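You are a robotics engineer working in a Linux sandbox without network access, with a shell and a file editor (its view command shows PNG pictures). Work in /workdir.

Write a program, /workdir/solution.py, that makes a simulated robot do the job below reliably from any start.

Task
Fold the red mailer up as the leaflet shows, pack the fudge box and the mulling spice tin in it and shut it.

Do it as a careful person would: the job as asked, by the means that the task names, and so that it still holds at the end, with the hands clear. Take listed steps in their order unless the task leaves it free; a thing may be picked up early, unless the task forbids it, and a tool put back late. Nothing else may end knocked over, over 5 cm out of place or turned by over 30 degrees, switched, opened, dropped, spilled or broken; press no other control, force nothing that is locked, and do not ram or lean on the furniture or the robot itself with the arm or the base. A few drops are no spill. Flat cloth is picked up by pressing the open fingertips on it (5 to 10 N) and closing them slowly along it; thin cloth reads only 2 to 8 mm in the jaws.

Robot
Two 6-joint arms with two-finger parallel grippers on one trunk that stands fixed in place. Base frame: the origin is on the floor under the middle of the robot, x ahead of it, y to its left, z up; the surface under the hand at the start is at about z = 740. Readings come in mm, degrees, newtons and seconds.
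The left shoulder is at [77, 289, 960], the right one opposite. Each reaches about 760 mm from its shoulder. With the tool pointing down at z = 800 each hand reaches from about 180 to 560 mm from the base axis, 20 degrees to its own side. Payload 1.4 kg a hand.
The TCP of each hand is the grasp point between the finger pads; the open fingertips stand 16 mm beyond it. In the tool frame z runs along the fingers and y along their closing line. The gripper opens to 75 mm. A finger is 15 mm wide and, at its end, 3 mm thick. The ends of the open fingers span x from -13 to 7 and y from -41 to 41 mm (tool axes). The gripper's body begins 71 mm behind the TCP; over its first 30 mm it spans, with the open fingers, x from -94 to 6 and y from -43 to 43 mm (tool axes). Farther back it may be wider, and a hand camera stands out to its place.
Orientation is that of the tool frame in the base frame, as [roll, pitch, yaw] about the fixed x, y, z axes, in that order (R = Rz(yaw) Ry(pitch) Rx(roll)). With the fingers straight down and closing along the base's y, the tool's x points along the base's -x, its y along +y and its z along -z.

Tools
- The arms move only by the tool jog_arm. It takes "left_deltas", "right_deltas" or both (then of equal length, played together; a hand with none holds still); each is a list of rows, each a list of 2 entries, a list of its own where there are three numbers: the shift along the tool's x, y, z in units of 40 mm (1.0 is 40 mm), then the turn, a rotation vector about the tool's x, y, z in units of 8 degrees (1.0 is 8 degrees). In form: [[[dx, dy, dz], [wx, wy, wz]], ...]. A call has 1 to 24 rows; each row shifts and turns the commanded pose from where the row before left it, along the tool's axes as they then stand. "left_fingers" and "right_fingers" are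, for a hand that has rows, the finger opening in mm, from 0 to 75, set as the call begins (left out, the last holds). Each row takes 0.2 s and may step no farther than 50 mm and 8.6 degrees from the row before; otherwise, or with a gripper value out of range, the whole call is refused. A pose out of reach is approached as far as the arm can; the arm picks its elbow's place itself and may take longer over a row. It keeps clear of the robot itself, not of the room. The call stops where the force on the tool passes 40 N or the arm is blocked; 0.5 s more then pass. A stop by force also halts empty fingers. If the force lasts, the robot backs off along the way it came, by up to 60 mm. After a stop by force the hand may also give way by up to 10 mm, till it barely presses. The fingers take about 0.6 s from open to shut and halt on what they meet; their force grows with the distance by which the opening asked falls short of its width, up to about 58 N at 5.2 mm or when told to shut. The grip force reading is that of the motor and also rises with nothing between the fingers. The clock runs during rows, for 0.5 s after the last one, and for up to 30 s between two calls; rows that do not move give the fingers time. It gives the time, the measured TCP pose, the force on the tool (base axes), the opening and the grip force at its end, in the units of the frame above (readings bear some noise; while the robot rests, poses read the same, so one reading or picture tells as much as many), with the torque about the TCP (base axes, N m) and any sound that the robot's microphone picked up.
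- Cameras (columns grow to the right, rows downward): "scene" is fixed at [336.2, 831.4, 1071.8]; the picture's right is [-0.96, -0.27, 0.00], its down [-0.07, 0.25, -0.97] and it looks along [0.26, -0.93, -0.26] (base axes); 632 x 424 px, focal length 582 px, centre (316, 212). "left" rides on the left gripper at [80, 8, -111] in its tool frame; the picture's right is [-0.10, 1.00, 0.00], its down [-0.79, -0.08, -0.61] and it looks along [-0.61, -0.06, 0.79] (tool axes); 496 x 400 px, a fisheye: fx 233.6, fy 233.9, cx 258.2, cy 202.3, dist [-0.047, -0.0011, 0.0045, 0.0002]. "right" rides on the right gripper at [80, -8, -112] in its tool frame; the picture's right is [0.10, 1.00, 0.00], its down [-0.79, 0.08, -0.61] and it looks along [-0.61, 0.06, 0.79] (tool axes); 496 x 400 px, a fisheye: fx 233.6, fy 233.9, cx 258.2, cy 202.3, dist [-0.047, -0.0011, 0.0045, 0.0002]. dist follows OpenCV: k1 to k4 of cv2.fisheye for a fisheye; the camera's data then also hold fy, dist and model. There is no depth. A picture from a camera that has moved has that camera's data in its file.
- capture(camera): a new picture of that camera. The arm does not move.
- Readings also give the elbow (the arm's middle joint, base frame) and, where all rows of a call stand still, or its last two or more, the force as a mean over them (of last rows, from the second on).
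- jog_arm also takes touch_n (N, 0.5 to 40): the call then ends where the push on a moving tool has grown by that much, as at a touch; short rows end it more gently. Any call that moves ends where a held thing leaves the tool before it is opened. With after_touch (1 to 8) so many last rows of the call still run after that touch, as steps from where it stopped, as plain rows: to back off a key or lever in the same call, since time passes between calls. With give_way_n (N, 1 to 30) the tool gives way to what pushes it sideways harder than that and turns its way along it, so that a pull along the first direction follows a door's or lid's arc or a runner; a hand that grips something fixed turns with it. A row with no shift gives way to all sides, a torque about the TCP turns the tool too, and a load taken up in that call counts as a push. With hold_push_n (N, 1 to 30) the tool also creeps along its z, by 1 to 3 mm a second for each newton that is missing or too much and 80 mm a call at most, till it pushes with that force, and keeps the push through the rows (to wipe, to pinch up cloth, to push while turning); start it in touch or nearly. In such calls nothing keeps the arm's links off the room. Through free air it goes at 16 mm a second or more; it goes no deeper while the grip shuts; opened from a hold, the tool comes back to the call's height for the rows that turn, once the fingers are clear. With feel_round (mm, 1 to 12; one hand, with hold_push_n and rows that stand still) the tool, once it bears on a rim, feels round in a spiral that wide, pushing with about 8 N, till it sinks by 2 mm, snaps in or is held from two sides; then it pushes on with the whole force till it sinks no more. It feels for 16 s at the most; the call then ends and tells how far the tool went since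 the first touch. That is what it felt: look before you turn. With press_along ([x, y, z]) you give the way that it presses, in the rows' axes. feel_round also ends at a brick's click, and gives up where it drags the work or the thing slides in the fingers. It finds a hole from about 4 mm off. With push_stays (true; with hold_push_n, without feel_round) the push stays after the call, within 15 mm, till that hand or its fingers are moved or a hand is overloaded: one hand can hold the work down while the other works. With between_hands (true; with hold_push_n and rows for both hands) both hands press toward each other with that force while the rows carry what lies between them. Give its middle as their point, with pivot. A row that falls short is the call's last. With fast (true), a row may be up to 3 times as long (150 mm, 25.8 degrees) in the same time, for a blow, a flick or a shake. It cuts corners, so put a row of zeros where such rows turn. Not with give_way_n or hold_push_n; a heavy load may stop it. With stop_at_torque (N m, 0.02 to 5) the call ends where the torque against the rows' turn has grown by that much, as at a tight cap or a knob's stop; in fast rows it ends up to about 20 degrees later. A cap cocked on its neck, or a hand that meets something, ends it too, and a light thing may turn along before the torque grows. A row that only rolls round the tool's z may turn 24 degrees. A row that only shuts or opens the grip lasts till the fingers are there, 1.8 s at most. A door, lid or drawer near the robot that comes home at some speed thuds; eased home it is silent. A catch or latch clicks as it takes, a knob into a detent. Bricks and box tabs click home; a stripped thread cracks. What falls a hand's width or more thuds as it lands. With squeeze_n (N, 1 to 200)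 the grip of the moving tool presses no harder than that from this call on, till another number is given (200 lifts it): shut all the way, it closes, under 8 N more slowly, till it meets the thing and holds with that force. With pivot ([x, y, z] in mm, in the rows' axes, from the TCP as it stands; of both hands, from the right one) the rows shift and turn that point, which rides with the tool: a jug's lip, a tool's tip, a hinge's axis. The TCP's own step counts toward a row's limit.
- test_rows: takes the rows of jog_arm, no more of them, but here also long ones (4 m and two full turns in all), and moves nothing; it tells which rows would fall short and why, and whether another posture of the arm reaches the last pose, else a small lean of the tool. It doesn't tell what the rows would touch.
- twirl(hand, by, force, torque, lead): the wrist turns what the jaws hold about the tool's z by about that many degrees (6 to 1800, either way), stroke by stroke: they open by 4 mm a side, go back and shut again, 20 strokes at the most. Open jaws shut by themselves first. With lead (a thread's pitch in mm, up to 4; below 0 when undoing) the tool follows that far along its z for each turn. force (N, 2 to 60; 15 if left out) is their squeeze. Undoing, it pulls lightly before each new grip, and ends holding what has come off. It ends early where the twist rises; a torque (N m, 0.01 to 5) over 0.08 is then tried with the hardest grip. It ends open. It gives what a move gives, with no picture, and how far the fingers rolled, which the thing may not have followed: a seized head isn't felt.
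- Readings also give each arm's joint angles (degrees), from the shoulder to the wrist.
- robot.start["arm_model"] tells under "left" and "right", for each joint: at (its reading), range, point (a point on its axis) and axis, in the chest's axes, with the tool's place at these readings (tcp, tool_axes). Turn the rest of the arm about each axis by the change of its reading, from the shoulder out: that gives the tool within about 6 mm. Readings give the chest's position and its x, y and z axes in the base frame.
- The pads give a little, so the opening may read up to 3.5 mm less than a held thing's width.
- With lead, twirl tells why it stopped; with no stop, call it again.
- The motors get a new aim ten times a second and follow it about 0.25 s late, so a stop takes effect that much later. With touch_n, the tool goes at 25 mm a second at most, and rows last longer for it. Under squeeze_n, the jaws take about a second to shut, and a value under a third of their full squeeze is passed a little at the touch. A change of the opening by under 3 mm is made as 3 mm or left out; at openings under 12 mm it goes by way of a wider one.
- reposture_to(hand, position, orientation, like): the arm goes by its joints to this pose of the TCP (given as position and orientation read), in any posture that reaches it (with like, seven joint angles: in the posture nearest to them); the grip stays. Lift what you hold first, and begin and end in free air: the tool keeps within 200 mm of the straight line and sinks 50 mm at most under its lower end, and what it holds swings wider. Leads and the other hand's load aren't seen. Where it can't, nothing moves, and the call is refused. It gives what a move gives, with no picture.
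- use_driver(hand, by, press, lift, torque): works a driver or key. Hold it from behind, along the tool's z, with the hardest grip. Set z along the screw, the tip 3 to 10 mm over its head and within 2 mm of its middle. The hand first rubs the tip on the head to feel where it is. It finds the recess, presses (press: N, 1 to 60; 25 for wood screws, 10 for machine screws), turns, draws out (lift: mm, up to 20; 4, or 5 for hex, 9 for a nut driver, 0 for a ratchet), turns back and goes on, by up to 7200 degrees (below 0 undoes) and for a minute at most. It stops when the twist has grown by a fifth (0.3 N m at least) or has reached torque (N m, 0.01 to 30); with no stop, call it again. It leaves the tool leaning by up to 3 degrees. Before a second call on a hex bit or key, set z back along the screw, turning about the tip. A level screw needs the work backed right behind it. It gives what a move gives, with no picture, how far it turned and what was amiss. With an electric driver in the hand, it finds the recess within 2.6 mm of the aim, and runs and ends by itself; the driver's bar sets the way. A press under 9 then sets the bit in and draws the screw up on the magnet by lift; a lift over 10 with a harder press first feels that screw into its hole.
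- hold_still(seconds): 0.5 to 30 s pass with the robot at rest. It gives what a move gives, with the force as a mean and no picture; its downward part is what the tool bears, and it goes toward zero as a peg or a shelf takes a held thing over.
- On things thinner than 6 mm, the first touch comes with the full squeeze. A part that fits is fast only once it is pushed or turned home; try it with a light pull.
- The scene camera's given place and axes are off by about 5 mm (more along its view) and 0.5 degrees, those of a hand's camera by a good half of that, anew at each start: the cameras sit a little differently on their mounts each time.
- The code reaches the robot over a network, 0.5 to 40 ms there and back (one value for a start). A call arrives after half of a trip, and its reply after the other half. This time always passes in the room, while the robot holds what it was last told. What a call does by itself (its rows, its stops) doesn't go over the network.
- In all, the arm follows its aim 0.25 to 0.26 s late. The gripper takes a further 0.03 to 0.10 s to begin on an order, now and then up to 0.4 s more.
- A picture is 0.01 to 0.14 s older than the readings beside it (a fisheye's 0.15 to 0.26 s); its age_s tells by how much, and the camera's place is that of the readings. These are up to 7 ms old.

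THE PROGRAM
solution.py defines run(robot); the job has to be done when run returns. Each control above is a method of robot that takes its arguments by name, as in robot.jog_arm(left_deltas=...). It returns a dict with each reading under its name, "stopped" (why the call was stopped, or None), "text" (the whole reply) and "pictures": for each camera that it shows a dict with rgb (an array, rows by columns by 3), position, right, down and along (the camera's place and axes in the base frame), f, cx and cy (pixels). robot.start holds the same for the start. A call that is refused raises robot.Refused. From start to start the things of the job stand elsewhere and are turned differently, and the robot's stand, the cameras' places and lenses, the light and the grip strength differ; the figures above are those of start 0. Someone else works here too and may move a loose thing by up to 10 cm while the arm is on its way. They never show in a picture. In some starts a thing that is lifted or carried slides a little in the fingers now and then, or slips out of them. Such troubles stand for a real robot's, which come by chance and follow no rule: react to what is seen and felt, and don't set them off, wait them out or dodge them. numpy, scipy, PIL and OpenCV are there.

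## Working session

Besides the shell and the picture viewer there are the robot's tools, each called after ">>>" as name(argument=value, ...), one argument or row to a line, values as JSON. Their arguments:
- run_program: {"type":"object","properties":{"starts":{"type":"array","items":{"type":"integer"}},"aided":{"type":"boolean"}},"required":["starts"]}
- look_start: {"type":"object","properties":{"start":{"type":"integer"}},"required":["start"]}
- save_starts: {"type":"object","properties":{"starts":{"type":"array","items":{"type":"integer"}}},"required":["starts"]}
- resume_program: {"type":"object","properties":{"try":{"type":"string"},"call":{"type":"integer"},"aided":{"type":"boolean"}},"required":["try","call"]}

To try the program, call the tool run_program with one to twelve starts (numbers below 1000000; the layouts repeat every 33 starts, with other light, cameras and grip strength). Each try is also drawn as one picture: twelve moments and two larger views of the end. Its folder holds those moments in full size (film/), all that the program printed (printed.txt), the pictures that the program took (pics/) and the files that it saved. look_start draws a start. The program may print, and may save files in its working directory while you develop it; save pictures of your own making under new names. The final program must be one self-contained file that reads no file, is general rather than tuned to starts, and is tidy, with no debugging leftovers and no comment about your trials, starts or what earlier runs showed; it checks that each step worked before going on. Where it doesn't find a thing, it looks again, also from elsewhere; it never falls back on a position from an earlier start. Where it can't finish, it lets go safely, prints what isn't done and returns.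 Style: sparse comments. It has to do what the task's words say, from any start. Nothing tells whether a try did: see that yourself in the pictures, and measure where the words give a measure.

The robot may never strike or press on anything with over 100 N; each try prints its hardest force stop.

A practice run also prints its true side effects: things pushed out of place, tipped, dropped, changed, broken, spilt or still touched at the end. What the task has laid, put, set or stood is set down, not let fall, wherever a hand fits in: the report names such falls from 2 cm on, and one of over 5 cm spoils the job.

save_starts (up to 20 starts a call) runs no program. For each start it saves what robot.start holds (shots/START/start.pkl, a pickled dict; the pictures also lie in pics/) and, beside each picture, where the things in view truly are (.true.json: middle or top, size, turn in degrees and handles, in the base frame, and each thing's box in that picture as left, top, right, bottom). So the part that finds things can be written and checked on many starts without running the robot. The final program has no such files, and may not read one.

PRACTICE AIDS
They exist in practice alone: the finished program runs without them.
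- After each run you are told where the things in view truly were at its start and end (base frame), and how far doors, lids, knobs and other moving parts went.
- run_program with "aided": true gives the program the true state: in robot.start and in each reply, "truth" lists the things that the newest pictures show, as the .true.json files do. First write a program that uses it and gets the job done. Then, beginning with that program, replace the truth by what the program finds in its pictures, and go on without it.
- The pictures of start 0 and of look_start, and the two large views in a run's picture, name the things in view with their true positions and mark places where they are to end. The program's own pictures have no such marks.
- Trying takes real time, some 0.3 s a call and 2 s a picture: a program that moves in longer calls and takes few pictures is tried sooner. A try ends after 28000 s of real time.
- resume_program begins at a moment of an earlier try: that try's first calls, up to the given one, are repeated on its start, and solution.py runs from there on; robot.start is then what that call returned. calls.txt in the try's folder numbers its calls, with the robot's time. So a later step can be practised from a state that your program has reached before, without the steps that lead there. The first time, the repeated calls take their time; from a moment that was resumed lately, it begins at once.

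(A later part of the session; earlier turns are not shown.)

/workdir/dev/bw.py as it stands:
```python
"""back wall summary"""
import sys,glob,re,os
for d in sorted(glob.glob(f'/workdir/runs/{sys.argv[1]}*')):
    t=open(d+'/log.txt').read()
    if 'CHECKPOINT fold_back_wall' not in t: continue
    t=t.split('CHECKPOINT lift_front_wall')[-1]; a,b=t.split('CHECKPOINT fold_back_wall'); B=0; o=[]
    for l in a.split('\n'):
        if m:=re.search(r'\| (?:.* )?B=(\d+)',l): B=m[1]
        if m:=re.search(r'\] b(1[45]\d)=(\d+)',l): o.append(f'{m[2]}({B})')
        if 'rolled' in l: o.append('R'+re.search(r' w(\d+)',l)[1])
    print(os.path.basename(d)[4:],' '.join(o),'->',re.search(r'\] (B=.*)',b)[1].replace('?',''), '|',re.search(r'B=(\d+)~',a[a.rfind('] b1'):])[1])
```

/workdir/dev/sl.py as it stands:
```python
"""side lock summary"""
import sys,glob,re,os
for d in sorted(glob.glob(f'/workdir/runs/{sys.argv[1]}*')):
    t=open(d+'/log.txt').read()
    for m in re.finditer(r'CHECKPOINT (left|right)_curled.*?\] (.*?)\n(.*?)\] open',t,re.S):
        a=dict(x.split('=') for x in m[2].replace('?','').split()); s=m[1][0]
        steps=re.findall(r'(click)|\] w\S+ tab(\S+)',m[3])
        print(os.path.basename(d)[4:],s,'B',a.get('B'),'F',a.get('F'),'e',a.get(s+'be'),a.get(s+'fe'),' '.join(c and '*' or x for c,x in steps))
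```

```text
truly, parts that move: red mailer lid turns from 90 (shut) to 0 (open) degrees: -0 at the start, -33.5 to 91.5 on the way, 91.5 at the end; red mailer right lid wing turns from 90 (shut) to 0 (open) degrees: 0 at the start, 0 to 172 on the way, 93.4 at the end; red mailer tuck flap turns from 90 (shut) to 0 (open) degrees: -0 at the start, -0 to 114.4 on the way, 88.1 at the end; red mailer back wall turns from 90 (shut) to 0 (open) degrees: -0 at the start, -0 to 161 on the way, 90.9 at the end; red mailer right back ear turns from 90 (shut) to 0 (open) degrees: 0 at the start, -77.3 to 170.3 on the way, 89.5 at the end; red mailer left lid wing turns from 90 (shut) to 0 (open) degrees: 0 at the start, 0 to 172 on the way, 95 at the end; red mailer left back ear turns from 90 (shut) to 0 (open) degrees: 0 at the start, -77.3 to 160.9 on the way, 89.5 at the end; red mailer right outer wall turns from 90 (shut) to 0 (open) degrees: -0 at the start, -0 to 90.4 on the way, 89.6 at the end
DONE

start 34: the program ran to its end; ended at 273 s after 235 calls; force stops 0; side effects: none; picture: runs/081_start34/film.png
truly, at the start (base frame, mm): red mailer middle [428.0, 37.0, 741.0], turned -15.0 degrees; fudge box middle [311.0, 364.0, 749.0], turned -174.0 degrees; red mailer inside top [429.0, 41.0, 743.0], turned -15.0 degrees; mulling spice tin middle [390.0, -237.0, 749.0], turned -66.0 degrees; red mailer left front ear middle [294.0, -16.0, 741.0], turned to -0.0 degrees (shut 90.0, open 0.0); red mailer front wall middle [405.0, -48.0, 741.0], turned to 0.0 degrees (shut 90.0, open 0.0); red mailer left back ear middle [340.0, 151.0, 741.0], turned to 0.0 degrees (shut 90.0, open 0.0); red mailer left outer wall middle [307.0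, 70.0, 741.0], turned to -0.0 degrees (shut 90.0, open 0.0); red mailer left wall top middle [274.0, 79.0, 741.0], turned to 0.0 degrees (shut 90.0, open 0.0); red mailer left inner wall middle [241.0, 88.0, 741.0], turned to 0.0 degrees (shut 90.0, open 0.0); red mailer left lid wing middle [373.0, 233.0, 741.0], turned to 0.0 degrees (shut 90.0, open 0.0); red mailer right front ear middle [516.0, -77.0, 741.0], turned to -0.0 degrees (shut 90.0, open 0.0); red mailer back wall middle [451.0, 122.0, 741.0], turned to -0.0 degrees (shut 90.0, open 0.0); red mailer lid middle [474.0, 205.0, 741.0], turned to -0.0 degrees (shut 90.0, open 0.0); red mailer right outer wall middle [549.0, 4.0, 741.0], turned to -0.0 degrees (shut 90.0, open 0.0); red mailer right wall top middle [582.0, -5.0, 741.0], turned to 0.0 degrees (shut 90.0, open 0.0)
truly, at the end (base frame, mm): red mailer middle [428.0, 37.0, 741.0], turned -15.0 degrees; fudge box middle [311.0, 364.0, 749.0], turned -174.0 degrees; red mailer inside top [429.0, 41.0, 743.0], turned -15.0 degrees; mulling spice tin middle [390.0, -237.0, 749.0], turned -66.0 degrees; red mailer left lid wing middle [373.0, 233.0, 741.0], turned to 0.0 degrees (shut 90.0, open 0.0); red mailer tuck flap middle [496.0, 285.0, 741.0], turned to -0.0 degrees (shut 90.0, open 0.0); red mailer left back ear middle [340.0, 151.0, 741.0], turned to 0.0 degrees (shut 90.0, open 0.0); red mailer lid middle [474.0, 205.0, 741.0], turned to -0.0 degrees (shut 90.0, open 0.0); red mailer left inner wall middle [241.0, 88.0, 741.0], turned to 0.0 degrees (shut 90.0, open 0.0); red mailer left wall top middle [274.0, 79.0, 741.0], turned to 0.0 degrees (shut 90.0, open 0.0); red mailer back wall middle [451.0, 122.0, 741.0], turned to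 -0.0 degrees (shut 90.0, open 0.0); red mailer left outer wall middle [307.0, 70.0, 741.0], turned to -0.0 degrees (shut 90.0, open 0.0); red mailer front wall middle [405.0, -48.0, 741.0], turned to 0.0 degrees (shut 90.0, open 0.0); red mailer right lid wing middle [576.0, 178.0, 741.0], turned to 0.0 degrees (shut 90.0, open 0.0); red mailer left front ear middle [294.0, -16.0, 741.0], turned to -0.0 degrees (shut 90.0, open 0.0); red mailer right front ear middle [516.0, -77.0, 741.0], turned to -0.0 degrees (shut 90.0, open 0.0)
truly, parts that move: red mailer left front ear turns from 90 (shut) to 0 (open) degrees: -0 at the start, -0 to -0 on the way, -0 at the end; red mailer front wall turns from 90 (shut) to 0 (open) degrees: 0 at the start, 0 to 0 on the way, 0 at the end; red mailer left back ear turns from 90 (shut) to 0 (open) degrees: 0 at the start, 0 to 0 on the way, 0 at the end; red mailer left outer wall turns from 90 (shut) to 0 (open) degrees: -0 at the start, -0 to -0 on the way, -0 at the end; red mailer left wall top turns from 90 (shut) to 0 (open) degrees: 0 at the start, 0 to 0 on the way, 0 at the end; red mailer left inner wall turns from 90 (shut) to 0 (open) degrees: 0 at the start, 0 to 0 on the way, 0 at the end; red mailer left lid wing turns from 90 (shut) to 0 (open) degrees: 0 at the start, 0 to 0 on the way, 0 at the end; red mailer right front ear turns from 90 (shut) to 0 (open) degrees: -0 at the start, -0 to -0 on the way, -0 at the end
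GAVE UP set the two things aside the fudge box cannot be picked up

start 4: the program ran to its end; ended at 851 s after 491 calls; force stops 0; side effects: none; picture: runs/081_start4/film.png
truly, at the start (base frame, mm): red mailer middle [490.0, 75.0, 741.0], turned 66.0 degrees; fudge box middle [467.0, 414.0, 749.0], turned 127.0 degrees; red mailer inside top [486.0, 76.0, 743.0], turned 66.0 degrees; mulling spice tin middle [602.0, -286.0, 749.0], turned -37.0 degrees; red mailer tuck flap middle [254.0, 178.0, 741.0], turned to -0.0 degrees (shut 90.0, open 0.0); red mailer lid middle [330.0, 145.0, 741.0], turned to -0.0 degrees (shut 90.0, open 0.0); red mailer left lid wing middle [288.0, 49.0, 741.0], turned to 0.0 degrees (shut 90.0, open 0.0); red mailer right lid wing middle [372.0, 241.0, 741.0], turned to 0.0 degrees (shut 90.0, open 0.0); red mailer back wall middle [409.0, 110.0, 741.0], turned to -0.0 degrees (shut 90.0, open 0.0); red mailer left back ear middle [365.0, 4.0, 741.0], turned to 0.0 degrees (shut 90.0, open 0.0); red mailer right back ear middle [457.0, 215.0, 741.0], turned to 0.0 degrees (shut 90.0, open 0.0); red mailer left outer wall middle [440.0, -40.0, 741.0], turned to -0.0 degrees (shut 90.0, open 0.0); red mailer right outer wall middle [540.0, 189.0, 741.0], turned to -0.0 degrees (shut 90.0, open 0.0); red mailer left wall top middle [426.0, -72.0, 741.0], turned to 0.0 degrees (shut 90.0, open 0.0); red mailer right wall top middle [554.0, 221.0, 741.0], turned to 0.0 degrees (shut 90.0, open 0.0); red mailer left inner wall middle [412.0, -103.0, 741.0], turned to 0.0 degrees (shut 90.0, open 0.0)
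truly, at the end (base frame, mm): red mailer middle [387.0, 0.0, 741.0], turned -93.0 degrees; fudge box middle [389.0, -1.0, 752.0], turned 87.0 degrees; red mailer inside top [391.0, 0.0, 743.0], turned -93.0 degrees; mulling spice tin middle [386.0, 2.0, 770.0], turned 87.0 degrees; red mailer right wall top middle [382.0, -90.0, 805.0], turned to 89.9 degrees (shut 90.0, open 0.0); red mailer left wall top middle [392.0, 90.0, 805.0], turned to 89.8 degrees (shut 90.0, open 0.0); red mailer right outer wall middle [381.0, -94.0, 773.0], turned to 89.6 degrees (shut 90.0, open 0.0); red mailer left outer wall middle [392.0, 93.0, 773.0], turned to 89.6 degrees (shut 90.0, open 0.0); red mailer right inner wall middle [382.0, -86.0, 774.0], turned to 89.4 degrees (shut 90.0, open 0.0); red mailer left inner wall middle [392.0, 86.0, 774.0], turned to 89.5 degrees (shut 90.0, open 0.0); red mailer left lid wing middle [393.0, 80.0, 779.0], turned to 94.5 degrees (shut 90.0, open 0.0); red mailer front wall middle [330.0, 3.0, 773.0], turned to 89.4 degrees (shut 90.0, open 0.0); red mailer tuck flap middle [333.0, 3.0, 772.0], turned to 88.1 degrees (shut 90.0, open 0.0); red mailer lid middle [387.0, 0.0, 802.0], turned to 91.5 degrees (shut 90.0, open 0.0); red mailer back wall middle [443.0, -3.0, 773.0], turned to 90.9 degrees (shut 90.0, open 0.0)
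truly, parts that move: red mailer tuck flap turns from 90 (shut) to 0 (open) degrees: -0 at the start, -0.5 to 114.8 on the way, 88.1 at the end; red mailer lid turns from 90 (shut) to 0 (open) degrees: -0 at the start, -34.7 to 91.5 on the way, 91.5 at the end; red mailer left lid wing turns from 90 (shut) to 0 (open) degrees: 0 at the start, 0 to 172 on the way, 94.5 at the end; red mailer right lid wing turns from 90 (shut) to 0 (open) degrees: 0 at the start, -0.5 to 172 on the way, 94 at the end; red mailer back wall turns from 90 (shut) to 0 (open) degrees: -0 at the start, -0 to 161.9 on the way, 90.9 at the end; red mailer left back ear turns from 90 (shut) to 0 (open) degrees: 0 at the start, -78.9 to 165.5 on the way, 89.5 at the end; red mailer right back ear turns from 90 (shut) to 0 (open) degrees: 0 at the start, -78.9 to 172 on the way, 89.5 at the end; red mailer left outer wall turns from 90 (shut) to 0 (open) degrees: -0 at the start, -0 to 90.4 on the way, 89.6 at the end
DONE

start 6: the program ran to its end; ended at 818 s after 477 calls; force stops 0; side effects: none; picture: runs/081_start6/film.png
truly, at the start (base frame, mm): red mailer middle [288.0, 59.0, 741.0], turned -86.0 degrees; fudge box middle [373.0, 435.0, 749.0], turned -78.0 degrees; red mailer inside top [292.0, 60.0, 743.0], turned -86.0 degrees; mulling spice tin middle [477.0, -138.0, 749.0], turned -43.0 degrees; red mailer right inner wall middle [300.0, -134.0, 741.0], turned to 0.0 degrees (shut 90.0, open 0.0); red mailer left inner wall middle [276.0, 253.0, 741.0], turned to 0.0 degrees (shut 90.0, open 0.0); red mailer right wall top middle [298.0, -100.0, 741.0], turned to 0.0 degrees (shut 90.0, open 0.0); red mailer left wall top middle [278.0, 219.0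, 741.0], turned to 0.0 degrees (shut 90.0, open 0.0); red mailer right outer wall middle [296.0, -65.0, 741.0], turned to -0.0 degrees (shut 90.0, open 0.0); red mailer right front ear middle [209.0, -61.0, 741.0], turned to -0.0 degrees (shut 90.0, open 0.0); red mailer right back ear middle [382.0, -50.0, 741.0], turned to 0.0 degrees (shut 90.0, open 0.0); red mailer left outer wall middle [281.0, 184.0, 741.0], turned to -0.0 degrees (shut 90.0, open 0.0); red mailer left front ear middle [195.0, 169.0, 741.0], turned to -0.0 degrees (shut 90.0, open 0.0); red mailer left back ear middle [368.0, 179.0, 741.0], turned to 0.0 degrees (shut 90.0, open 0.0)
truly, at the end (base frame, mm): red mailer middle [386.0, 5.0, 741.0], turned -90.0 degrees; fudge box middle [390.0, 4.0, 752.0], turned 91.0 degrees; red mailer inside top [390.0, 5.0, 743.0], turned -90.0 degrees; mulling spice tin middle [389.0, 5.0, 770.0], turned 90.0 degrees; red mailer right wall top middle [387.0, -86.0, 805.0], turned to 90.4 degrees (shut 90.0, open 0.0); red mailer left wall top middle [386.0, 95.0, 805.0], turned to 89.3 degrees (shut 90.0, open 0.0); red mailer right outer wall middle [387.0, -89.0, 773.0], turned to 89.6 degrees (shut 90.0, open 0.0); red mailer right inner wall middle [387.0, -82.0, 773.0], turned to 88.9 degrees (shut 90.0, open 0.0); red mailer left outer wall middle [386.0, 98.0, 773.0], turned to 89.6 degrees (shut 90.0, open 0.0); red mailer left inner wall middle [386.0, 91.0, 774.0], turned to 90.1 degrees (shut 90.0, open 0.0); red mailer left lid wing middle [387.0, 85.0, 779.0], turned to 94.6 degrees (shut 90.0, open 0.0); red mailer lid middle [387.0, 5.0, 802.0], turned to 91.5 degrees (shut 90.0, open 0.0); red mailer front wall middle [329.0, 4.0, 773.0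], turned to 89.4 degrees (shut 90.0, open 0.0); red mailer tuck flap middle [333.0, 4.0, 772.0], turned to 88.1 degrees (shut 90.0, open 0.0); red mailer back wall middle [442.0, 5.0, 773.0], turned to 90.9 degrees (shut 90.0, open 0.0)
truly, parts that move: red mailer right inner wall turns from 90 (shut) to 0 (open) degrees: 0 at the start, 0 to 99.6 on the way, 88.9 at the end; red mailer left inner wall turns from 90 (shut) to 0 (open) degrees: 0 at the start, 0 to 109.7 on the way, 90.1 at the end; red mailer right wall top turns from 90 (shut) to 0 (open) degrees: 0 at the start, -0.1 to 99.3 on the way, 90.4 at the end; red mailer left wall top turns from 90 (shut) to 0 (open) degrees: 0 at the start, 0 to 99.3 on the way, 89.3 at the end; red mailer right outer wall turns from 90 (shut) to 0 (open) degrees: -0 at the start, -0 to 90.4 on the way, 89.6 at the end; red mailer right front ear turns from 90 (shut) to 0 (open) degrees: -0 at the start, -8.6 to 172 on the way, 89.5 at the end; red mailer right back ear turns from 90 (shut) to 0 (open) degrees: 0 at the start, -78.9 to 172 on the way, 89.5 at the end; red mailer left outer wall turns from 90 (shut) to 0 (open) degrees: -0 at the start, -0 to 90.4 on the way, 89.6 at the end
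DONE

start 10: the program ran to its end; ended at 676 s after 401 calls; force stops 0; side effects: none; picture: runs/081_start10/film.png
truly, at the start (base frame, mm): red mailer middle [248.0, -20.0, 741.0], turned -66.0 degrees; fudge box middle [334.0, 311.0, 749.0], turned 59.0 degrees; red mailer inside top [252.0, -19.0, 743.0], turned -66.0 degrees; mulling spice tin middle [588.0, -215.0, 749.0], turned 12.0 degrees; red mailer left lid wing middle [366.0, 146.0, 741.0], turned to 0.0 degrees (shut 90.0, open 0.0); red mailer left back ear middle [281.0, 120.0, 741.0], turned to 0.0 degrees (shut 90.0, open 0.0); red mailer lid middle [408.0, 50.0, 741.0], turned to -0.0 degrees (shut 90.0, open 0.0); red mailer tuck flap middle [484.0, 83.0, 741.0], turned to -0.0 degrees (shut 90.0, open 0.0); red mailer back wall middle [329.0, 15.0, 741.0], turned to -0.0 degrees (shut 90.0, open 0.0); red mailer left outer wall middle [198.0, 94.0, 741.0], turned to -0.0 degrees (shut 90.0, open 0.0); red mailer left wall top middle [184.0, 126.0, 741.0], turned to 0.0 degrees (shut 90.0, open 0.0); red mailer left inner wall middle [170.0, 157.0, 741.0], turned to 0.0 degrees (shut 90.0, open 0.0); red mailer right lid wing middle [451.0, -46.0, 741.0], turned to 0.0 degrees (shut 90.0, open 0.0); red mailer left front ear middle [123.0, 50.0, 741.0], turned to -0.0 degrees (shut 90.0, open 0.0); red mailer right back ear middle [374.0, -91.0, 741.0], turned to 0.0 degrees (shut 90.0, open 0.0); red mailer front wall middle [168.0, -56.0, 741.0], turned to 0.0 degrees (shut 90.0, open 0.0)
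truly, at the end (base frame, mm): red mailer middle [394.0, -5.0, 741.0], turned -94.0 degrees; red mailer inside top [398.0, -6.0, 743.0], turned -94.0 degrees; mulling spice tin middle [397.0, -9.0, 770.0], turned 86.0 degrees; red mailer right wall top middle [387.0, -95.0, 804.0], turned to 90.5 degrees (shut 90.0, open 0.0); red mailer left wall top middle [401.0, 85.0, 804.0], turned to 90.6 degrees (shut 90.0, open 0.0); red mailer right outer wall middle [387.0, -99.0, 773.0], turned to 89.6 degrees (shut 90.0, open 0.0); red mailer right inner wall middle [387.0, -91.0, 773.0], turned to 88.9 degrees (shut 90.0, open 0.0); red mailer left outer wall middle [401.0, 88.0, 773.0], turned to 89.6 degrees (shut 90.0, open 0.0); red mailer left inner wall middle [400.0, 81.0, 773.0], turned to 88.7 degrees (shut 90.0, open 0.0); red mailer left lid wing middle [401.0, 75.0, 779.0], turned to 93.9 degrees (shut 90.0, open 0.0); red mailer lid middle [394.0, -5.0, 802.0], turned to 91.2 degrees (shut 90.0, open 0.0); red mailer front wall middle [337.0, -1.0, 773.0], turned to 89.2 degrees (shut 90.0, open 0.0); red mailer tuck flap middle [340.0, -1.0, 772.0], turned to 88.4 degrees (shut 90.0, open 0.0); red mailer back wall middle [450.0, -10.0, 773.0], turned to 91.2 degrees (shut 90.0, open 0.0)
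truly, parts that move: red mailer left lid wing turns from 90 (shut) to 0 (open) degrees: 0 at the start, 0 to 172 on the way, 93.9 at the end; red mailer left back ear turns from 90 (shut) to 0 (open) degrees: 0 at the start, -69.4 to 160.9 on the way, 89.5 at the end; red mailer lid turns from 90 (shut) to 0 (open) degrees: -0 at the start, -29.4 to 91.2 on the way, 91.2 at the end; red mailer tuck flap turns from 90 (shut) to 0 (open) degrees: -0 at the start, -0.1 to 118.8 on the way, 88.4 at the end; red mailer back wall turns from 90 (shut) to 0 (open) degrees: -0 at the start, -0 to 158.8 on the way, 91.2 at the end; red mailer left outer wall turns from 90 (shut) to 0 (open) degrees: -0 at the start, -0 to 90.4 on the way, 89.6 at the end; red mailer left wall top turns from 90 (shut) to 0 (open) degrees: 0 at the start, 0 to 92.1 on the way, 90.6 at the end; red mailer left inner wall turns from 90 (shut) to 0 (open) degrees: 0 at the start, 0 to 110.3 on the way, 88.7 at the end
DONE

start 19: the program ran to its end; ended at 766 s after 456 calls; force stops 0; side effects: none; picture: runs/081_start19/film.png
truly, at the start (base frame, mm): red mailer middle [333.0, 66.0, 741.0], turned -84.0 degrees; fudge box middle [272.0, 343.0, 749.0], turned -165.0 degrees; red mailer inside top [337.0, 66.0, 743.0], turned -84.0 degrees; mulling spice tin middle [518.0, -111.0, 749.0], turned -170.0 degrees; red mailer left inner wall middle [312.0, 259.0, 741.0], turned to 0.0 degrees (shut 90.0, open 0.0); red mailer left wall top middle [315.0, 224.0, 741.0], turned to 0.0 degrees (shut 90.0, open 0.0); red mailer left back ear middle [406.0, 190.0, 741.0], turned to 0.0 degrees (shut 90.0, open 0.0); red mailer left outer wall middle [319.0, 190.0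, 741.0], turned to -0.0 degrees (shut 90.0, open 0.0); red mailer left lid wing middle [495.0, 190.0, 741.0], turned to 0.0 degrees (shut 90.0, open 0.0); red mailer left front ear middle [234.0, 170.0, 741.0], turned to -0.0 degrees (shut 90.0, open 0.0); red mailer back wall middle [421.0, 75.0, 741.0], turned to -0.0 degrees (shut 90.0, open 0.0); red mailer lid middle [507.0, 85.0, 741.0], turned to -0.0 degrees (shut 90.0, open 0.0); red mailer front wall middle [246.0, 56.0, 741.0], turned to 0.0 degrees (shut 90.0, open 0.0); red mailer tuck flap middle [589.0, 94.0, 741.0], turned to -0.0 degrees (shut 90.0, open 0.0); red mailer right inner wall middle [355.0, -127.0, 741.0], turned to 0.0 degrees (shut 90.0, open 0.0); red mailer right back ear middle [432.0, -39.0, 741.0], turned to 0.0 degrees (shut 90.0, open 0.0)
truly, at the end (base frame, mm): red mailer middle [393.0, -1.0, 741.0], turned -91.0 degrees; fudge box middle [396.0, -7.0, 752.0], turned 89.0 degrees; red mailer inside top [397.0, -1.0, 743.0], turned -91.0 degrees; mulling spice tin middle [393.0, -6.0, 770.0], turned -91.0 degrees; red mailer right wall top middle [391.0, -91.0, 805.0], turned to 90.0 degrees (shut 90.0, open 0.0); red mailer left wall top middle [395.0, 89.0, 804.0], turned to 91.0 degrees (shut 90.0, open 0.0); red mailer right outer wall middle [391.0, -94.0, 773.0], turned to 89.6 degrees (shut 90.0, open 0.0); red mailer left outer wall middle [395.0, 93.0, 773.0], turned to 89.6 degrees (shut 90.0, open 0.0); red mailer right inner wall middle [392.0, -87.0, 774.0], turned to 89.3 degrees (shut 90.0, open 0.0); red mailer left inner wall middle [395.0, 85.0, 773.0], turned to 88.4 degrees (shut 90.0, open 0.0); red mailer left lid wing middle [396.0, 79.0, 779.0],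 turned to 95.3 degrees (shut 90.0, open 0.0); red mailer front wall middle [337.0, 0.0, 773.0], turned to 89.4 degrees (shut 90.0, open 0.0); red mailer tuck flap middle [340.0, 0.0, 772.0], turned to 88.1 degrees (shut 90.0, open 0.0); red mailer lid middle [394.0, -1.0, 802.0], turned to 91.5 degrees (shut 90.0, open 0.0); red mailer back wall middle [449.0, -2.0, 773.0], turned to 90.9 degrees (shut 90.0, open 0.0)
truly, parts that move: red mailer left inner wall turns from 90 (shut) to 0 (open) degrees: 0 at the start, 0 to 99.3 on the way, 88.4 at the end; red mailer left wall top turns from 90 (shut) to 0 (open) degrees: 0 at the start, 0 to 99.1 on the way, 91 at the end; red mailer left back ear turns from 90 (shut) to 0 (open) degrees: 0 at the start, -76.5 to 163.3 on the way, 89.5 at the end; red mailer left outer wall turns from 90 (shut) to 0 (open) degrees: -0 at the start, -0 to 90.5 on the way, 89.6 at the end; red mailer left lid wing turns from 90 (shut) to 0 (open) degrees: 0 at the start, 0 to 172 on the way, 95.3 at the end; red mailer left front ear turns from 90 (shut) to 0 (open) degrees: -0 at the start, -8.1 to 172 on the way, 89.5 at the end; red mailer back wall turns from 90 (shut) to 0 (open) degrees: -0 at the start, -0 to 160.7 on the way, 90.9 at the end; red mailer lid turns from 90 (shut) to 0 (open) degrees: -0 at the start, -30.6 to 91.5 on the way, 91.5 at the end
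DONE

start 25: the program ran to its end; ended at 761 s after 455 calls; force stops 0; side effects: none; picture: runs/081_start25/film.png
truly, at the start (base frame, mm): red mailer middle [390.0, -30.0, 741.0], turned -142.0 degrees; fudge box middle [333.0, 250.0, 749.0], turned 141.0 degrees; red mailer inside top [393.0, -33.0, 743.0], turned -142.0 degrees; mulling spice tin middle [439.0, -365.0, 749.0], turned 174.0 degrees; red mailer right back ear middle [352.0, -168.0, 741.0], turned to 0.0 degrees (shut 90.0, open 0.0); red mailer right lid wing middle [413.0, -232.0, 741.0], turned to 0.0 degrees (shut 90.0, open 0.0); red mailer right outer wall middle [291.0, -106.0, 741.0], turned to -0.0 degrees (shut 90.0, open 0.0); red mailer right wall top middle [263.0, -127.0, 741.0], turned to 0.0 degrees (shut 90.0, open 0.0); red mailer back wall middle [444.0, -99.0, 741.0], turned to -0.0 degrees (shut 90.0, open 0.0); red mailer right inner wall middle [236.0, -148.0, 741.0], turned to 0.0 degrees (shut 90.0, open 0.0); red mailer lid middle [497.0, -168.0, 741.0], turned to -0.0 degrees (shut 90.0, open 0.0); red mailer front wall middle [337.0, 40.0, 741.0], turned to 0.0 degrees (shut 90.0, open 0.0); red mailer right front ear middle [246.0, -31.0, 741.0], turned to -0.0 degrees (shut 90.0, open 0.0); red mailer tuck flap middle [547.0, -234.0, 741.0], turned to -0.0 degrees (shut 90.0, open 0.0); red mailer left front ear middle [429.0, 109.0, 741.0], turned to -0.0 degrees (shut 90.0, open 0.0); red mailer left back ear middle [534.0, -28.0, 741.0], turned to 0.0 degrees (shut 90.0, open 0.0)
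truly, at the end (base frame, mm): red mailer middle [389.0, -5.0, 741.0], turned -90.0 degrees; red mailer inside top [393.0, -5.0, 743.0], turned -90.0 degrees; mulling spice tin middle [393.0, -8.0, 770.0], turned -91.0 degrees; red mailer right wall top middle [389.0, -95.0, 804.0], turned to 90.7 degrees (shut 90.0, open 0.0); red mailer left wall top middle [389.0, 85.0, 804.0], turned to 92.3 degrees (shut 90.0, open 0.0); red mailer right outer wall middle [389.0, -99.0, 773.0], turned to 89.6 degrees (shut 90.0, open 0.0); red mailer left outer wall middle [389.0, 88.0, 773.0], turned to 89.6 degrees (shut 90.0, open 0.0); red mailer right inner wall middle [389.0, -92.0, 773.0], turned to 88.6 degrees (shut 90.0, open 0.0); red mailer left inner wall middle [389.0, 81.0, 773.0], turned to 87.0 degrees (shut 90.0, open 0.0); red mailer left lid wing middle [391.0, 75.0, 779.0], turned to 94.6 degrees (shut 90.0, open 0.0); red mailer lid middle [390.0, -5.0, 802.0], turned to 91.5 degrees (shut 90.0, open 0.0); red mailer front wall middle [332.0, -5.0, 773.0], turned to 89.3 degrees (shut 90.0, open 0.0); red mailer tuck flap middle [335.0, -5.0, 772.0], turned to 88.1 degrees (shut 90.0, open 0.0); red mailer back wall middle [445.0, -5.0, 773.0], turned to 90.9 degrees (shut 90.0, open 0.0)
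truly, parts that move: red mailer right back ear turns from 90 (shut) to 0 (open) degrees: 0 at the start, -78.9 to 172 on the way, 89.5 at the end; red mailer right lid wing turns from 90 (shut) to 0 (open) degrees: 0 at the start, -1.5 to 172 on the way, 94.3 at the end; red mailer right outer wall turns from 90 (shut) to 0 (open) degrees: -0 at the start, -0 to 90.4 on the way, 89.6 at the end; red mailer right wall top turns from 90 (shut) to 0 (open) degrees: 0 at the start, -0.1 to 99.2 on the way, 90.7 at the end; red mailer back wall turns from 90 (shut) to 0 (open) degrees: -0 at the start, -0 to 161.6 on the way, 90.9 at the end; red mailer right inner wall turns from 90 (shut) to 0 (open) degrees: 0 at the start, 0 to 108.9 on the way, 88.6 at the end; red mailer lid turns from 90 (shut) to 0 (open) degrees: -0 at the start, -32.7 to 91.5 on the way, 91.5 at the end; red mailer front wall turns from 90 (shut) to 0 (open) degrees: 0 at the start, 0 to 142 on the way, 89.3 at the end
DONE

start 27: the program ran to its end; ended at 777 s after 457 calls; force stops 0; side effects: none; picture: runs/081_start27/film.png
truly, at the start (base frame, mm): red mailer middle [426.0, -223.0, 741.0], turned -36.0 degrees; fudge box middle [364.0, 112.0, 749.0], turned 7.0 degrees; red mailer inside top [428.0, -220.0, 743.0], turned -36.0 degrees; mulling spice tin middle [390.0, -452.0, 749.0], turned 145.0 degrees; red mailer left inner wall middle [269.0, -109.0, 741.0], turned to 0.0 degrees (shut 90.0, open 0.0); red mailer left wall top middle [297.0, -129.0, 741.0], turned to 0.0 degrees (shut 90.0, open 0.0); red mailer left back ear middle [384.0, -85.0, 741.0], turned to 0.0 degrees (shut 90.0, open 0.0); red mailer left outer wall middle [325.0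, -149.0, 741.0], turned to -0.0 degrees (shut 90.0, open 0.0); red mailer left lid wing middle [444.0, -20.0, 741.0], turned to 0.0 degrees (shut 90.0, open 0.0); red mailer left front ear middle [282.0, -225.0, 741.0], turned to -0.0 degrees (shut 90.0, open 0.0); red mailer back wall middle [478.0, -152.0, 741.0], turned to -0.0 degrees (shut 90.0, open 0.0); red mailer lid middle [529.0, -82.0, 741.0], turned to -0.0 degrees (shut 90.0, open 0.0); red mailer front wall middle [374.0, -294.0, 741.0], turned to 0.0 degrees (shut 90.0, open 0.0); red mailer tuck flap middle [578.0, -16.0, 741.0], turned to -0.0 degrees (shut 90.0, open 0.0); red mailer right front ear middle [468.0, -361.0, 741.0], turned to -0.0 degrees (shut 90.0, open 0.0); red mailer right back ear middle [570.0, -221.0, 741.0], turned to 0.0 degrees (shut 90.0, open 0.0)
truly, at the end (base frame, mm): red mailer middle [403.0, -3.0, 741.0], turned -92.0 degrees; fudge box middle [406.0, -7.0, 752.0], turned -90.0 degrees; red mailer inside top [407.0, -3.0, 743.0], turned -92.0 degrees; mulling spice tin middle [406.0, -10.0, 770.0], turned -91.0 degrees; red mailer right wall top middle [400.0, -93.0, 804.0], turned to 91.6 degrees (shut 90.0, open 0.0); red mailer right outer wall middle [400.0, -96.0, 773.0], turned to 89.6 degrees (shut 90.0, open 0.0); red mailer left wall top middle [405.0, 87.0, 804.0], turned to 91.5 degrees (shut 90.0, open 0.0); red mailer right inner wall middle [400.0, -89.0, 773.0], turned to 87.8 degrees (shut 90.0, open 0.0); red mailer left outer wall middle [405.0, 91.0, 773.0], turned to 89.6 degrees (shut 90.0, open 0.0); red mailer left inner wall middle [405.0, 84.0, 773.0], turned to 87.9 degrees (shut 90.0, open 0.0); red mailer left lid wing middle [406.0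, 78.0, 779.0], turned to 94.0 degrees (shut 90.0, open 0.0); red mailer lid middle [403.0, -3.0, 802.0], turned to 91.2 degrees (shut 90.0, open 0.0); red mailer front wall middle [346.0, -1.0, 773.0], turned to 89.2 degrees (shut 90.0, open 0.0); red mailer tuck flap middle [349.0, -1.0, 772.0], turned to 88.4 degrees (shut 90.0, open 0.0); red mailer back wall middle [459.0, -4.0, 773.0], turned to 91.2 degrees (shut 90.0, open 0.0)
truly, parts that move: red mailer left inner wall turns from 90 (shut) to 0 (open) degrees: 0 at the start, 0 to 108.9 on the way, 87.9 at the end; red mailer left wall top turns from 90 (shut) to 0 (open) degrees: 0 at the start, 0 to 98.1 on the way, 91.5 at the end; red mailer left back ear turns from 90 (shut) to 0 (open) degrees: 0 at the start, -77.6 to 158.5 on the way, 89.5 at the end; red mailer left outer wall turns from 90 (shut) to 0 (open) degrees: -0 at the start, -0 to 90.4 on the way, 89.6 at the end; red mailer left lid wing turns from 90 (shut) to 0 (open) degrees: 0 at the start, 0 to 172 on the way, 94 at the end; red mailer left front ear turns from 90 (shut) to 0 (open) degrees: -0 at the start, -7.8 to 172 on the way, 89.5 at the end; red mailer back wall turns from 90 (shut) to 0 (open) degrees: -0 at the start, -0 to 161.1 on the way, 91.2 at the end; red mailer lid turns from 90 (shut) to 0 (open) degrees: -0 at the start, -35.7 to 91.2 on the way, 91.2 at the end
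DONE

start 29: the program ran to its end; ended at 873 s after 516 calls; force stops 0; side effects: none; picture: runs/081_start29/film.png
truly, at the start (base frame, mm): red mailer middle [555.0, 67.0, 741.0], turned 75.0 degrees; fudge box middle [550.0, 338.0, 749.0], turned 58.0 degrees; red mailer inside top [552.0, 68.0, 743.0], turned 75.0 degrees; mulling spice tin middle [697.0, -209.0, 749.0], turned 116.0 degrees; red mailer right lid wing middle [414.0, 214.0, 741.0], turned to 0.0 degrees (shut 90.0, open 0.0)
truly, at the end (base frame, mm): red mailer middle [395.0, 1.0, 741.0], turned -92.0 degrees; fudge box middle [400.0, -2.0, 752.0], turned -92.0 degrees; red mailer inside top [399.0, 1.0, 743.0], turned -92.0 degrees; mulling spice tin middle [398.0, -1.0, 770.0], turned 89.0 degrees; red mailer right wall top middle [392.0, -89.0, 805.0], turned to 89.7 degrees (shut 90.0, open 0.0); red mailer left wall top middle [399.0, 91.0, 805.0], turned to 90.3 degrees (shut 90.0, open 0.0); red mailer right outer wall middle [392.0, -92.0, 773.0], turned to 89.6 degrees (shut 90.0, open 0.0); red mailer right inner wall middle [392.0, -85.0, 774.0], turned to 89.6 degrees (shut 90.0, open 0.0); red mailer left outer wall middle [399.0, 95.0, 773.0], turned to 89.6 degrees (shut 90.0, open 0.0); red mailer left inner wall middle [398.0, 88.0, 773.0], turned to 89.0 degrees (shut 90.0, open 0.0); red mailer left lid wing middle [399.0, 81.0, 779.0], turned to 94.3 degrees (shut 90.0, open 0.0); red mailer lid middle [396.0, 1.0, 802.0], turned to 91.5 degrees (shut 90.0, open 0.0); red mailer front wall middle [338.0, 3.0, 773.0], turned to 89.4 degrees (shut 90.0, open 0.0); red mailer tuck flap middle [342.0, 3.0, 772.0], turned to 88.1 degrees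 (shut 90.0, open 0.0); red mailer back wall middle [451.0, -1.0, 773.0], turned to 90.9 degrees (shut 90.0, open 0.0)
truly, parts that move: red mailer right lid wing turns from 90 (shut) to 0 (open) degrees: 0 at the start, 0 to 172 on the way, 93.7 at the end; red mailer tuck flap turns from 90 (shut) to 0 (open) degrees: -0 at the start, -0.1 to 119.7 on the way, 88.1 at the end; red mailer right back ear turns from 90 (shut) to 0 (open) degrees: 0 at the start, -76.2 to 170.7 on the way, 89.5 at the end; red mailer lid turns from 90 (shut) to 0 (open) degrees: -0 at the start, -30.7 to 91.5 on the way, 91.5 at the end; red mailer back wall turns from 90 (shut) to 0 (open) degrees: -0 at the start, -0 to 160.6 on the way, 90.9 at the end; red mailer right inner wall turns from 90 (shut) to 0 (open) degrees: 0 at the start, 0 to 107.5 on the way, 89.6 at the end; red mailer right wall top turns from 90 (shut) to 0 (open) degrees: 0 at the start, 0 to 99.2 on the way, 89.7 at the end; red mailer right outer wall turns from 90 (shut) to 0 (open) degrees: -0 at the start, -0 to 90.4 on the way, 89.6 at the end
DONE

start 12: the program ran to its end; ended at 762 s after 447 calls; force stops 0; side effects: none; picture: runs/081_start12/film.png
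truly, at the start (base frame, mm): red mailer middle [420.0, 40.0, 741.0], turned -130.0 degrees; fudge box middle [536.0, 361.0, 749.0], turned -18.0 degrees; red mailer inside top [423.0, 37.0, 743.0], turned -130.0 degrees; mulling spice tin middle [438.0, -259.0, 749.0], turned 118.0 degrees; red mailer right wall top middle [317.0, -83.0, 741.0], turned to 0.0 degrees (shut 90.0, open 0.0); red mailer right inner wall middle [295.0, -109.0, 741.0], turned to 0.0 degrees (shut 90.0, open 0.0); red mailer right outer wall middle [340.0, -56.0, 741.0], turned to -0.0 degrees (shut 90.0, open 0.0); red mailer right back ear middle [412.0, -104.0, 741.0], turned to 0.0 degrees (shut 90.0, open 0.0); red mailer right front ear middle [280.0, 8.0, 741.0], turned to -0.0 degrees (shut 90.0, open 0.0); red mailer right lid wing middle [486.0, -153.0, 741.0], turned to 0.0 degrees (shut 90.0, open 0.0); red mailer back wall middle [487.0, -17.0, 741.0], turned to -0.0 degrees (shut 90.0, open 0.0); red mailer front wall middle [353.0, 96.0, 741.0], turned to 0.0 degrees (shut 90.0, open 0.0); red mailer lid middle [554.0, -72.0, 741.0], turned to -0.0 degrees (shut 90.0, open 0.0); red mailer left back ear middle [560.0, 73.0, 741.0], turned to 0.0 degrees (shut 90.0, open 0.0); red mailer tuck flap middle [617.0, -125.0, 741.0], turned to -0.0 degrees (shut 90.0, open 0.0); red mailer left outer wall middle [500.0, 136.0, 741.0], turned to -0.0 degrees (shut 90.0, open 0.0)
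truly, at the end (base frame, mm): red mailer middle [395.0, -2.0, 741.0], turned -91.0 degrees; fudge box middle [400.0, -8.0, 752.0], turned -92.0 degrees; red mailer inside top [399.0, -2.0, 743.0], turned -91.0 degrees; mulling spice tin middle [400.0, -5.0, 770.0], turned -90.0 degrees; red mailer left wall top middle [396.0, 88.0, 805.0], turned to 90.2 degrees (shut 90.0, open 0.0); red mailer right wall top middle [394.0, -92.0, 805.0], turned to 90.4 degrees (shut 90.0, open 0.0); red mailer left outer wall middle [396.0, 92.0, 773.0], turned to 89.6 degrees (shut 90.0, open 0.0); red mailer right outer wall middle [394.0, -95.0, 773.0], turned to 89.6 degrees (shut 90.0, open 0.0); red mailer left inner wall middle [396.0, 84.0, 773.0], turned to 89.1 degrees (shut 90.0, open 0.0); red mailer right inner wall middle [394.0, -88.0, 773.0], turned to 89.0 degrees (shut 90.0, open 0.0); red mailer left lid wing middle [397.0, 78.0, 779.0], turned to 95.0 degrees (shut 90.0, open 0.0); red mailer front wall middle [338.0, -1.0, 773.0], turned to 89.2 degrees (shut 90.0, open 0.0); red mailer lid middle [395.0, -2.0, 802.0], turned to 91.2 degrees (shut 90.0, open 0.0); red mailer tuck flap middle [341.0, -1.0, 772.0], turned to 88.4 degrees (shut 90.0, open 0.0); red mailer back wall middle [451.0, -3.0, 773.0], turned to 91.2 degrees (shut 90.0, open 0.0)
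truly, parts that move: red mailer right wall top turns from 90 (shut) to 0 (open) degrees: 0 at the start, -0.1 to 99.2 on the way, 90.4 at the end; red mailer right inner wall turns from 90 (shut) to 0 (open) degrees: 0 at the start, 0 to 99.7 on the way, 89 at the end; red mailer right outer wall turns from 90 (shut) to 0 (open) degrees: -0 at the start, -0 to 90.4 on the way, 89.6 at the end; red mailer right back ear turns from 90 (shut) to 0 (open) degrees: 0 at the start, -78.9 to 164.9 on the way, 89.5 at the end; red mailer right front ear turns from 90 (shut) to 0 (open) degrees: -0 at the start, -16.1 to 172 on the way, 89.5 at the end; red mailer right lid wing turns from 90 (shut) to 0 (open) degrees: 0 at the start, 0 to 172 on the way, 93.5 at the end; red mailer back wall turns from 90 (shut) to 0 (open) degrees: -0 at the start, -0 to 161.5 on the way, 91.2 at the end; red mailer front wall turns from 90 (shut) to 0 (open) degrees: 0 at the start, 0 to 145.3 on the way, 89.2 at the end
DONE
```

```bash
cd /workdir; python dev/sm.py 081 | cut -c1-420; python dev/bw.py 081; python dev/sl.py 081
```

```text
081_start10 s:16 sba:43 lob:71 lfw:85 fbw:113 ffw:130 fre:161 fle:185 fls:225 frs:262 pb:294 ft:308 fw:368 s:400
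     shut 081_start10 400 t=670 cpu=39  [390 -2 -93] B=91 F=89 lbe=90 lfe=90 li=89 lw=94 lo=90 lt=91 L=91 rbe=90 rfe=90 ri=89 rw=94 ro=90 rt=90 T=88
     DONE
081_start12 s:20 sba:42 lob:88 lfw:102 fbw:136 ffw:168 fre:199 fle:223 fls:266 frs:307 pb:338 ft:351 fw:412 s:446
     shut 081_start12 446 t=756 cpu=43  [397 2 -91] B=91 F=89 lbe=90 lfe=90 li=89 lw=95 lo=90 lt=90 L=91 rbe=90 rfe=90 ri=89 rw=94 ro=90 rt=90 T=88
     DONE
081_start19 s:20 sba:46 lob:74 lfw:102 fbw:133 ffw:150 fre:181 fle:205 fls:240 frs:280 pb:313 ft:328 fw:387 s:455
     shut 081_start19 455 t=760 cpu=46  [394 2 -91] B=91 F=89 lbe=90 lfe=90 li=88 lw=95 lo=90 lt=91 L=92 rbe=90 rfe=90 ri=89 rw=94 ro=90 rt=90 T=88
     DONE
081_start25 s:20 sba:46 lob:92 lfw:115 {143 (left hand): the arm was blocked; the com} fbw:150 ffw:167 fre:199 fle:223 fls:263 frs:302 pb:334 ft:350 fw:413 s:454
     shut 081_start25 454 t=756 cpu=44  [393 -2 -90] B=91 F=89 lbe=90 lfe=90 li=87 lw=95 lo=90 lt=92 L=92 rbe=90 rfe=90 ri=89 rw=94 ro=90 rt=91 T=88
     DONE
081_start27 s:16 <N18> <N24> sba:41 lob:69 lfw:97 fbw:149 ffw:166 fre:200 fle:225 fls:265 frs:303 pb:347 ft:363 fw:424 s:456
     shut 081_start27 456 t=772 cpu=44  [390 -4 -92] B=91 F=89 lbe=90 lfe=90 li=88 lw=94 lo=90 lt=92 L=91 rbe=90 rfe=90 ri=88 rw=95 ro=90 rt=92 T=88
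     DONE
081_start29 s:16 sba:44 lob:90 lfw:114 fbw:189 ffw:205 fre:238 fle:262 fls:305 frs:347 pb:375 ft:391 fw:452 s:515
     shut 081_start29 515 t=867 cpu=50  [402 -3 -93] B=91 F=89 lbe=90 lfe=90 li=89 lw=94 lo=90 lt=90 L=92 rbe=90 rfe=90 ri=90 rw=94 ro=90 rt=90 T=88
     DONE
081_start3 s:18 sba:44 lob:81 lfw:106 fbw:198 ffw:215 fre:247 fle:270 fls:308 frs:349 pb:376 ft:390 fw:449 s:510
     shut 081_start3 510 t=868 cpu=50  [397 -2 -92] B=91 F=89 lbe=90 lfe=90 li=88 lw=94 lo=90 lt=91 L=92 rbe=90 rfe=90 ri=90 rw=94 ro=90 rt=90 T=88
     DONE
081_start30 s:16 sba:27 lob:37 lfw:63 fbw:118 ffw:135 fre:169 fle:192 fls:226 frs:264 pb:295 ft:309 fw:369 s:428
     shut 081_start30 428 t=741 cpu=46  [402 -1 -91] B=91 F=89 lbe=90 lfe=90 li=90 lw=95 lo=90 lt=90 L=92 rbe=90 rfe=90 ri=89 rw=93 ro=90 rt=91 T=88
     DONE
081_start34 s:16 <N18> <N30> <N36> <N42> <N48> <N60> <N72> <N78> <N90> 
   TROUBLE the fudge box cannot be picked up
   <N105> <N117> <N123> <N129> <N135> <N147> <N153> <N165> <N171> 
   TROUBLE the fudge box cannot be picked up
   <N180> <N186> <N192> <N198> <N204> <N216> <N222> <N228> <N234> 
   TROUBLE the fudge box cannot be picked up
   GAVE UP set the two things aside the fudge box cannot be picked up
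     survey 081_start34 16 t=30 cpu=6  [426 34 -16] 
     GAVE UP set the two things aside the fudge box cannot be picked up
081_start4 s:16 sba:40 lob:69 lfw:92 <B113> <B113> <L113> <B115> <B115> <L115> <B117> <B119> <B119> <L119> <B121> <B121> <B139> <B144> <B144> fbw:177 ffw:194 fre:229 fle:253 fls:287 frs:327 pb:353 ft:366 fw:429 s:490
     shut 081_start4 490 t=845 cpu=52  [398 -3 -94] B=91 F=89 lbe=90 lfe=90 li=90 lw=94 lo=90 lt=90 L=92 rbe=90 rfe=90 ri=89 rw=94 ro=90 rt=90 T=88
     DONE
081_start5 s:18 sba:41 lob:69 lfw:91 
   TROUBLE the back wall does not come up
   fbw:220 ffw:237 fre:267 fle:292 fls:330 frs:368 <N384> <N386> <N410> <N434> <N458> <N482> <N506> <N530> <N554> <N578> <N602> 
   TROUBLE the fudge box cannot be picked up
   <N611> <N613> <N637> <N661> <N685> <N709> <N733> <N757> <N781> <N803> <N827> 
   TROUBLE the fudge box cannot be picked up
   <N836> <N838> <N862> <N886> <N910> <N934> <N958> <N982> <N1006> <N1030> <N1054> 
   TROUBLE the fudge box cannot be picked up
   GAVE UP pack the two things the fudge box cannot be picked up
     fold_right_side 081_start5 368 t=641 cpu=31  [403 -1 -90] B=89 F=91 lbe=90 lfe=90 li=88 lo=90 lt=92 L=-14 rbe=90 rfe=90 ri=88 ro=90 rt=91
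     GAVE UP pack the two things the fudge box cannot be picked up
081_start6 s:16 sba:48 lob:76 lfw:100 fbw:166 ffw:183 fre:212 fle:239 fls:275 frs:313 pb:344 ft:356 fw:417 s:476
     shut 081_start6 476 t=812 cpu=49  [393 -3 -91] B=91 F=89 lbe=90 lfe=90 li=90 lw=95 lo=90 lt=89 L=92 rbe=90 rfe=90 ri=89 rw=93 ro=90 rt=90 T=88
     DONE
start10 R57 143(142) 148(146) 151(149) 159(159) -> B=84 F=22 lbe=-33 L=-9 rbe=-33 | 84
start12 R63 143(144) 147(149) 156(159) 158(161) 159(161) -> B=90 F=23 lbe=-40 L=-11 rbe=-40 | 90
start19 R57 144(144) 148(148) 157(158) 160(161) -> B=86 F=32 lbe=-37 L=-11 rbe=-37 | 87
start25 R60 142(144) 147(150) 155(159) 157(161) 157(161) -> B=91 F=34 lbe=-41 L=-13 rbe=-41 | 91
start27 R38 R56 144(145) 148(148) 157(159) 160(161) -> B=87 F=30 lbe=-38 L=-14 rbe=-38 | 87
start29 R29 R47 R61 144(143) 149(148) 158(157) 161(161) -> B=86 F=39 lbe=-37 L=-10 rbe=-37 | 86
start3 R39 R45 R34 R60 143(143) 147(148) 153(154) 159(160) -> B=86 F=34 lbe=-36 L=-10 rbe=-36 | 86
start30 R9 R56 144(144) 148(149) 157(159) 159(161) -> B=87 F=32 lbe=-38 L=-12 rbe=-38 | 86
start4 R44 R0 R56 142(144) 147(149) 157(160) 158(160) 158(162) -> B=92 F=27 lbe=-42 L=-15 rbe=-42 | 92
start5 R40 R27 R44 R44 R43 R56 142(144) 146(148) 154(157) 158(161) 158(161) -> B=92 F=33 lbe=-42 L=-14 rbe=-42 | 92
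start6 R36 R28 R61 143(144) 147(150) 156(159) 158(161) 159(161) -> B=90 F=31 lbe=-40 L=-12 rbe=-40 | 89
start10 l B 83 F 91 e 89 90 62.6,7.8 73.1,3.5 87.0,3.0 87.0,3.0 87.0,3.0 87.0,3.0 87.0,2.9 * * 86.9,0.6
start10 r B 88 F 91 e 90 90 59.2,5.6 71.0,3.5 * * 86.7,1.8
start12 l B 86 F 90 e 90 90 59.3,5.8 73.9,3.5 86.9,3.0 86.9,3.0 86.9,2.7 86.9,2.7 87.0,2.4 * * 86.0,0.7
start12 r B 88 F 90 e 90 90 60.4,5.1 73.3,3.6 * * 87.0,1.7
start19 l B 86 F 91 e 89 90 63.8,4.3 70.9,3.5 * * 86.9,1.8
start19 r B 88 F 90 e 90 90 60.7,5.7 73.6,3.7 * * 86.9,1.8
start25 l B 88 F 91 e 90 90 60.7,4.9 71.2,3.5 87.0,2.5 87.1,2.5 86.9,2.3 87.0,2.3 87.0,2.1 * * 85.8,0.4
start25 r B 88 F 91 e 90 90 62.1,4.3 71.5,3.5 85.0,3.1 85.1,3.1 85.3,3.1 87.0,2.7 87.0,2.2 * * 85.7,0.7
start27 l B 86 F 91 e 90 90 60.4,5.2 70.9,3.5 86.9,2.8 86.9,2.8 87.0,2.7 87.0,2.7 87.0,2.6 * * 85.8,0.5
start27 r B 88 F 91 e 90 90 61.2,4.9 70.5,3.6 * * 86.9,1.5
start29 l B 86 F 91 e 90 90 59.1,5.8 73.5,3.7 86.9,2.4 86.9,2.4 87.0,2.3 87.0,2.2 87.1,2.1 * * 85.7,0.6
start29 r B 88 F 91 e 90 90 60.0,5.3 74.2,3.4 86.9,2.7 87.0,2.6 * * 87.0,1.6
start3 l B 86 F 91 e 90 90 59.4,5.6 74.5,3.4 * * 87.1,1.5
start3 r B 88 F 91 e 90 90 60.6,5.1 74.5,3.4 * * 86.9,1.9
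start30 l B 86 F 91 e 90 90 61.4,5.0 70.7,3.5 84.9,3.1 86.9,2.9 * * 86.9,1.9
start30 r B 88 F 90 e 90 90 59.7,5.4 70.8,3.5 * * 86.7,1.6
start4 l B 90 F 91 e 90 90 61.1,4.8 70.3,3.5 85.7,3.1 87.0,2.2 * * 87.0,1.1
start4 r B 90 F 90 e 90 90 59.0,5.9 70.7,3.5 87.0,2.4 * * 87.0,1.8
start5 l B 89 F 91 e 90 90 62.2,4.3 70.2,3.5 * * 86.7,1.5
start5 r B 88 F 91 e 90 90 61.5,4.6 70.6,3.5 85.0,3.1 85.2,3.1 85.3,3.1 86.9,2.7 * * 87.0,1.7
start6 l B 88 F 90 e 90 90 60.4,5.1 70.6,3.5 84.5,3.1 84.6,3.1 84.7,3.1 85.3,3.1 * * 87.0,1.4
start6 r B 88 F 90 e 90 90 61.2,4.7 70.6,3.5 * * 86.7,1.8
```

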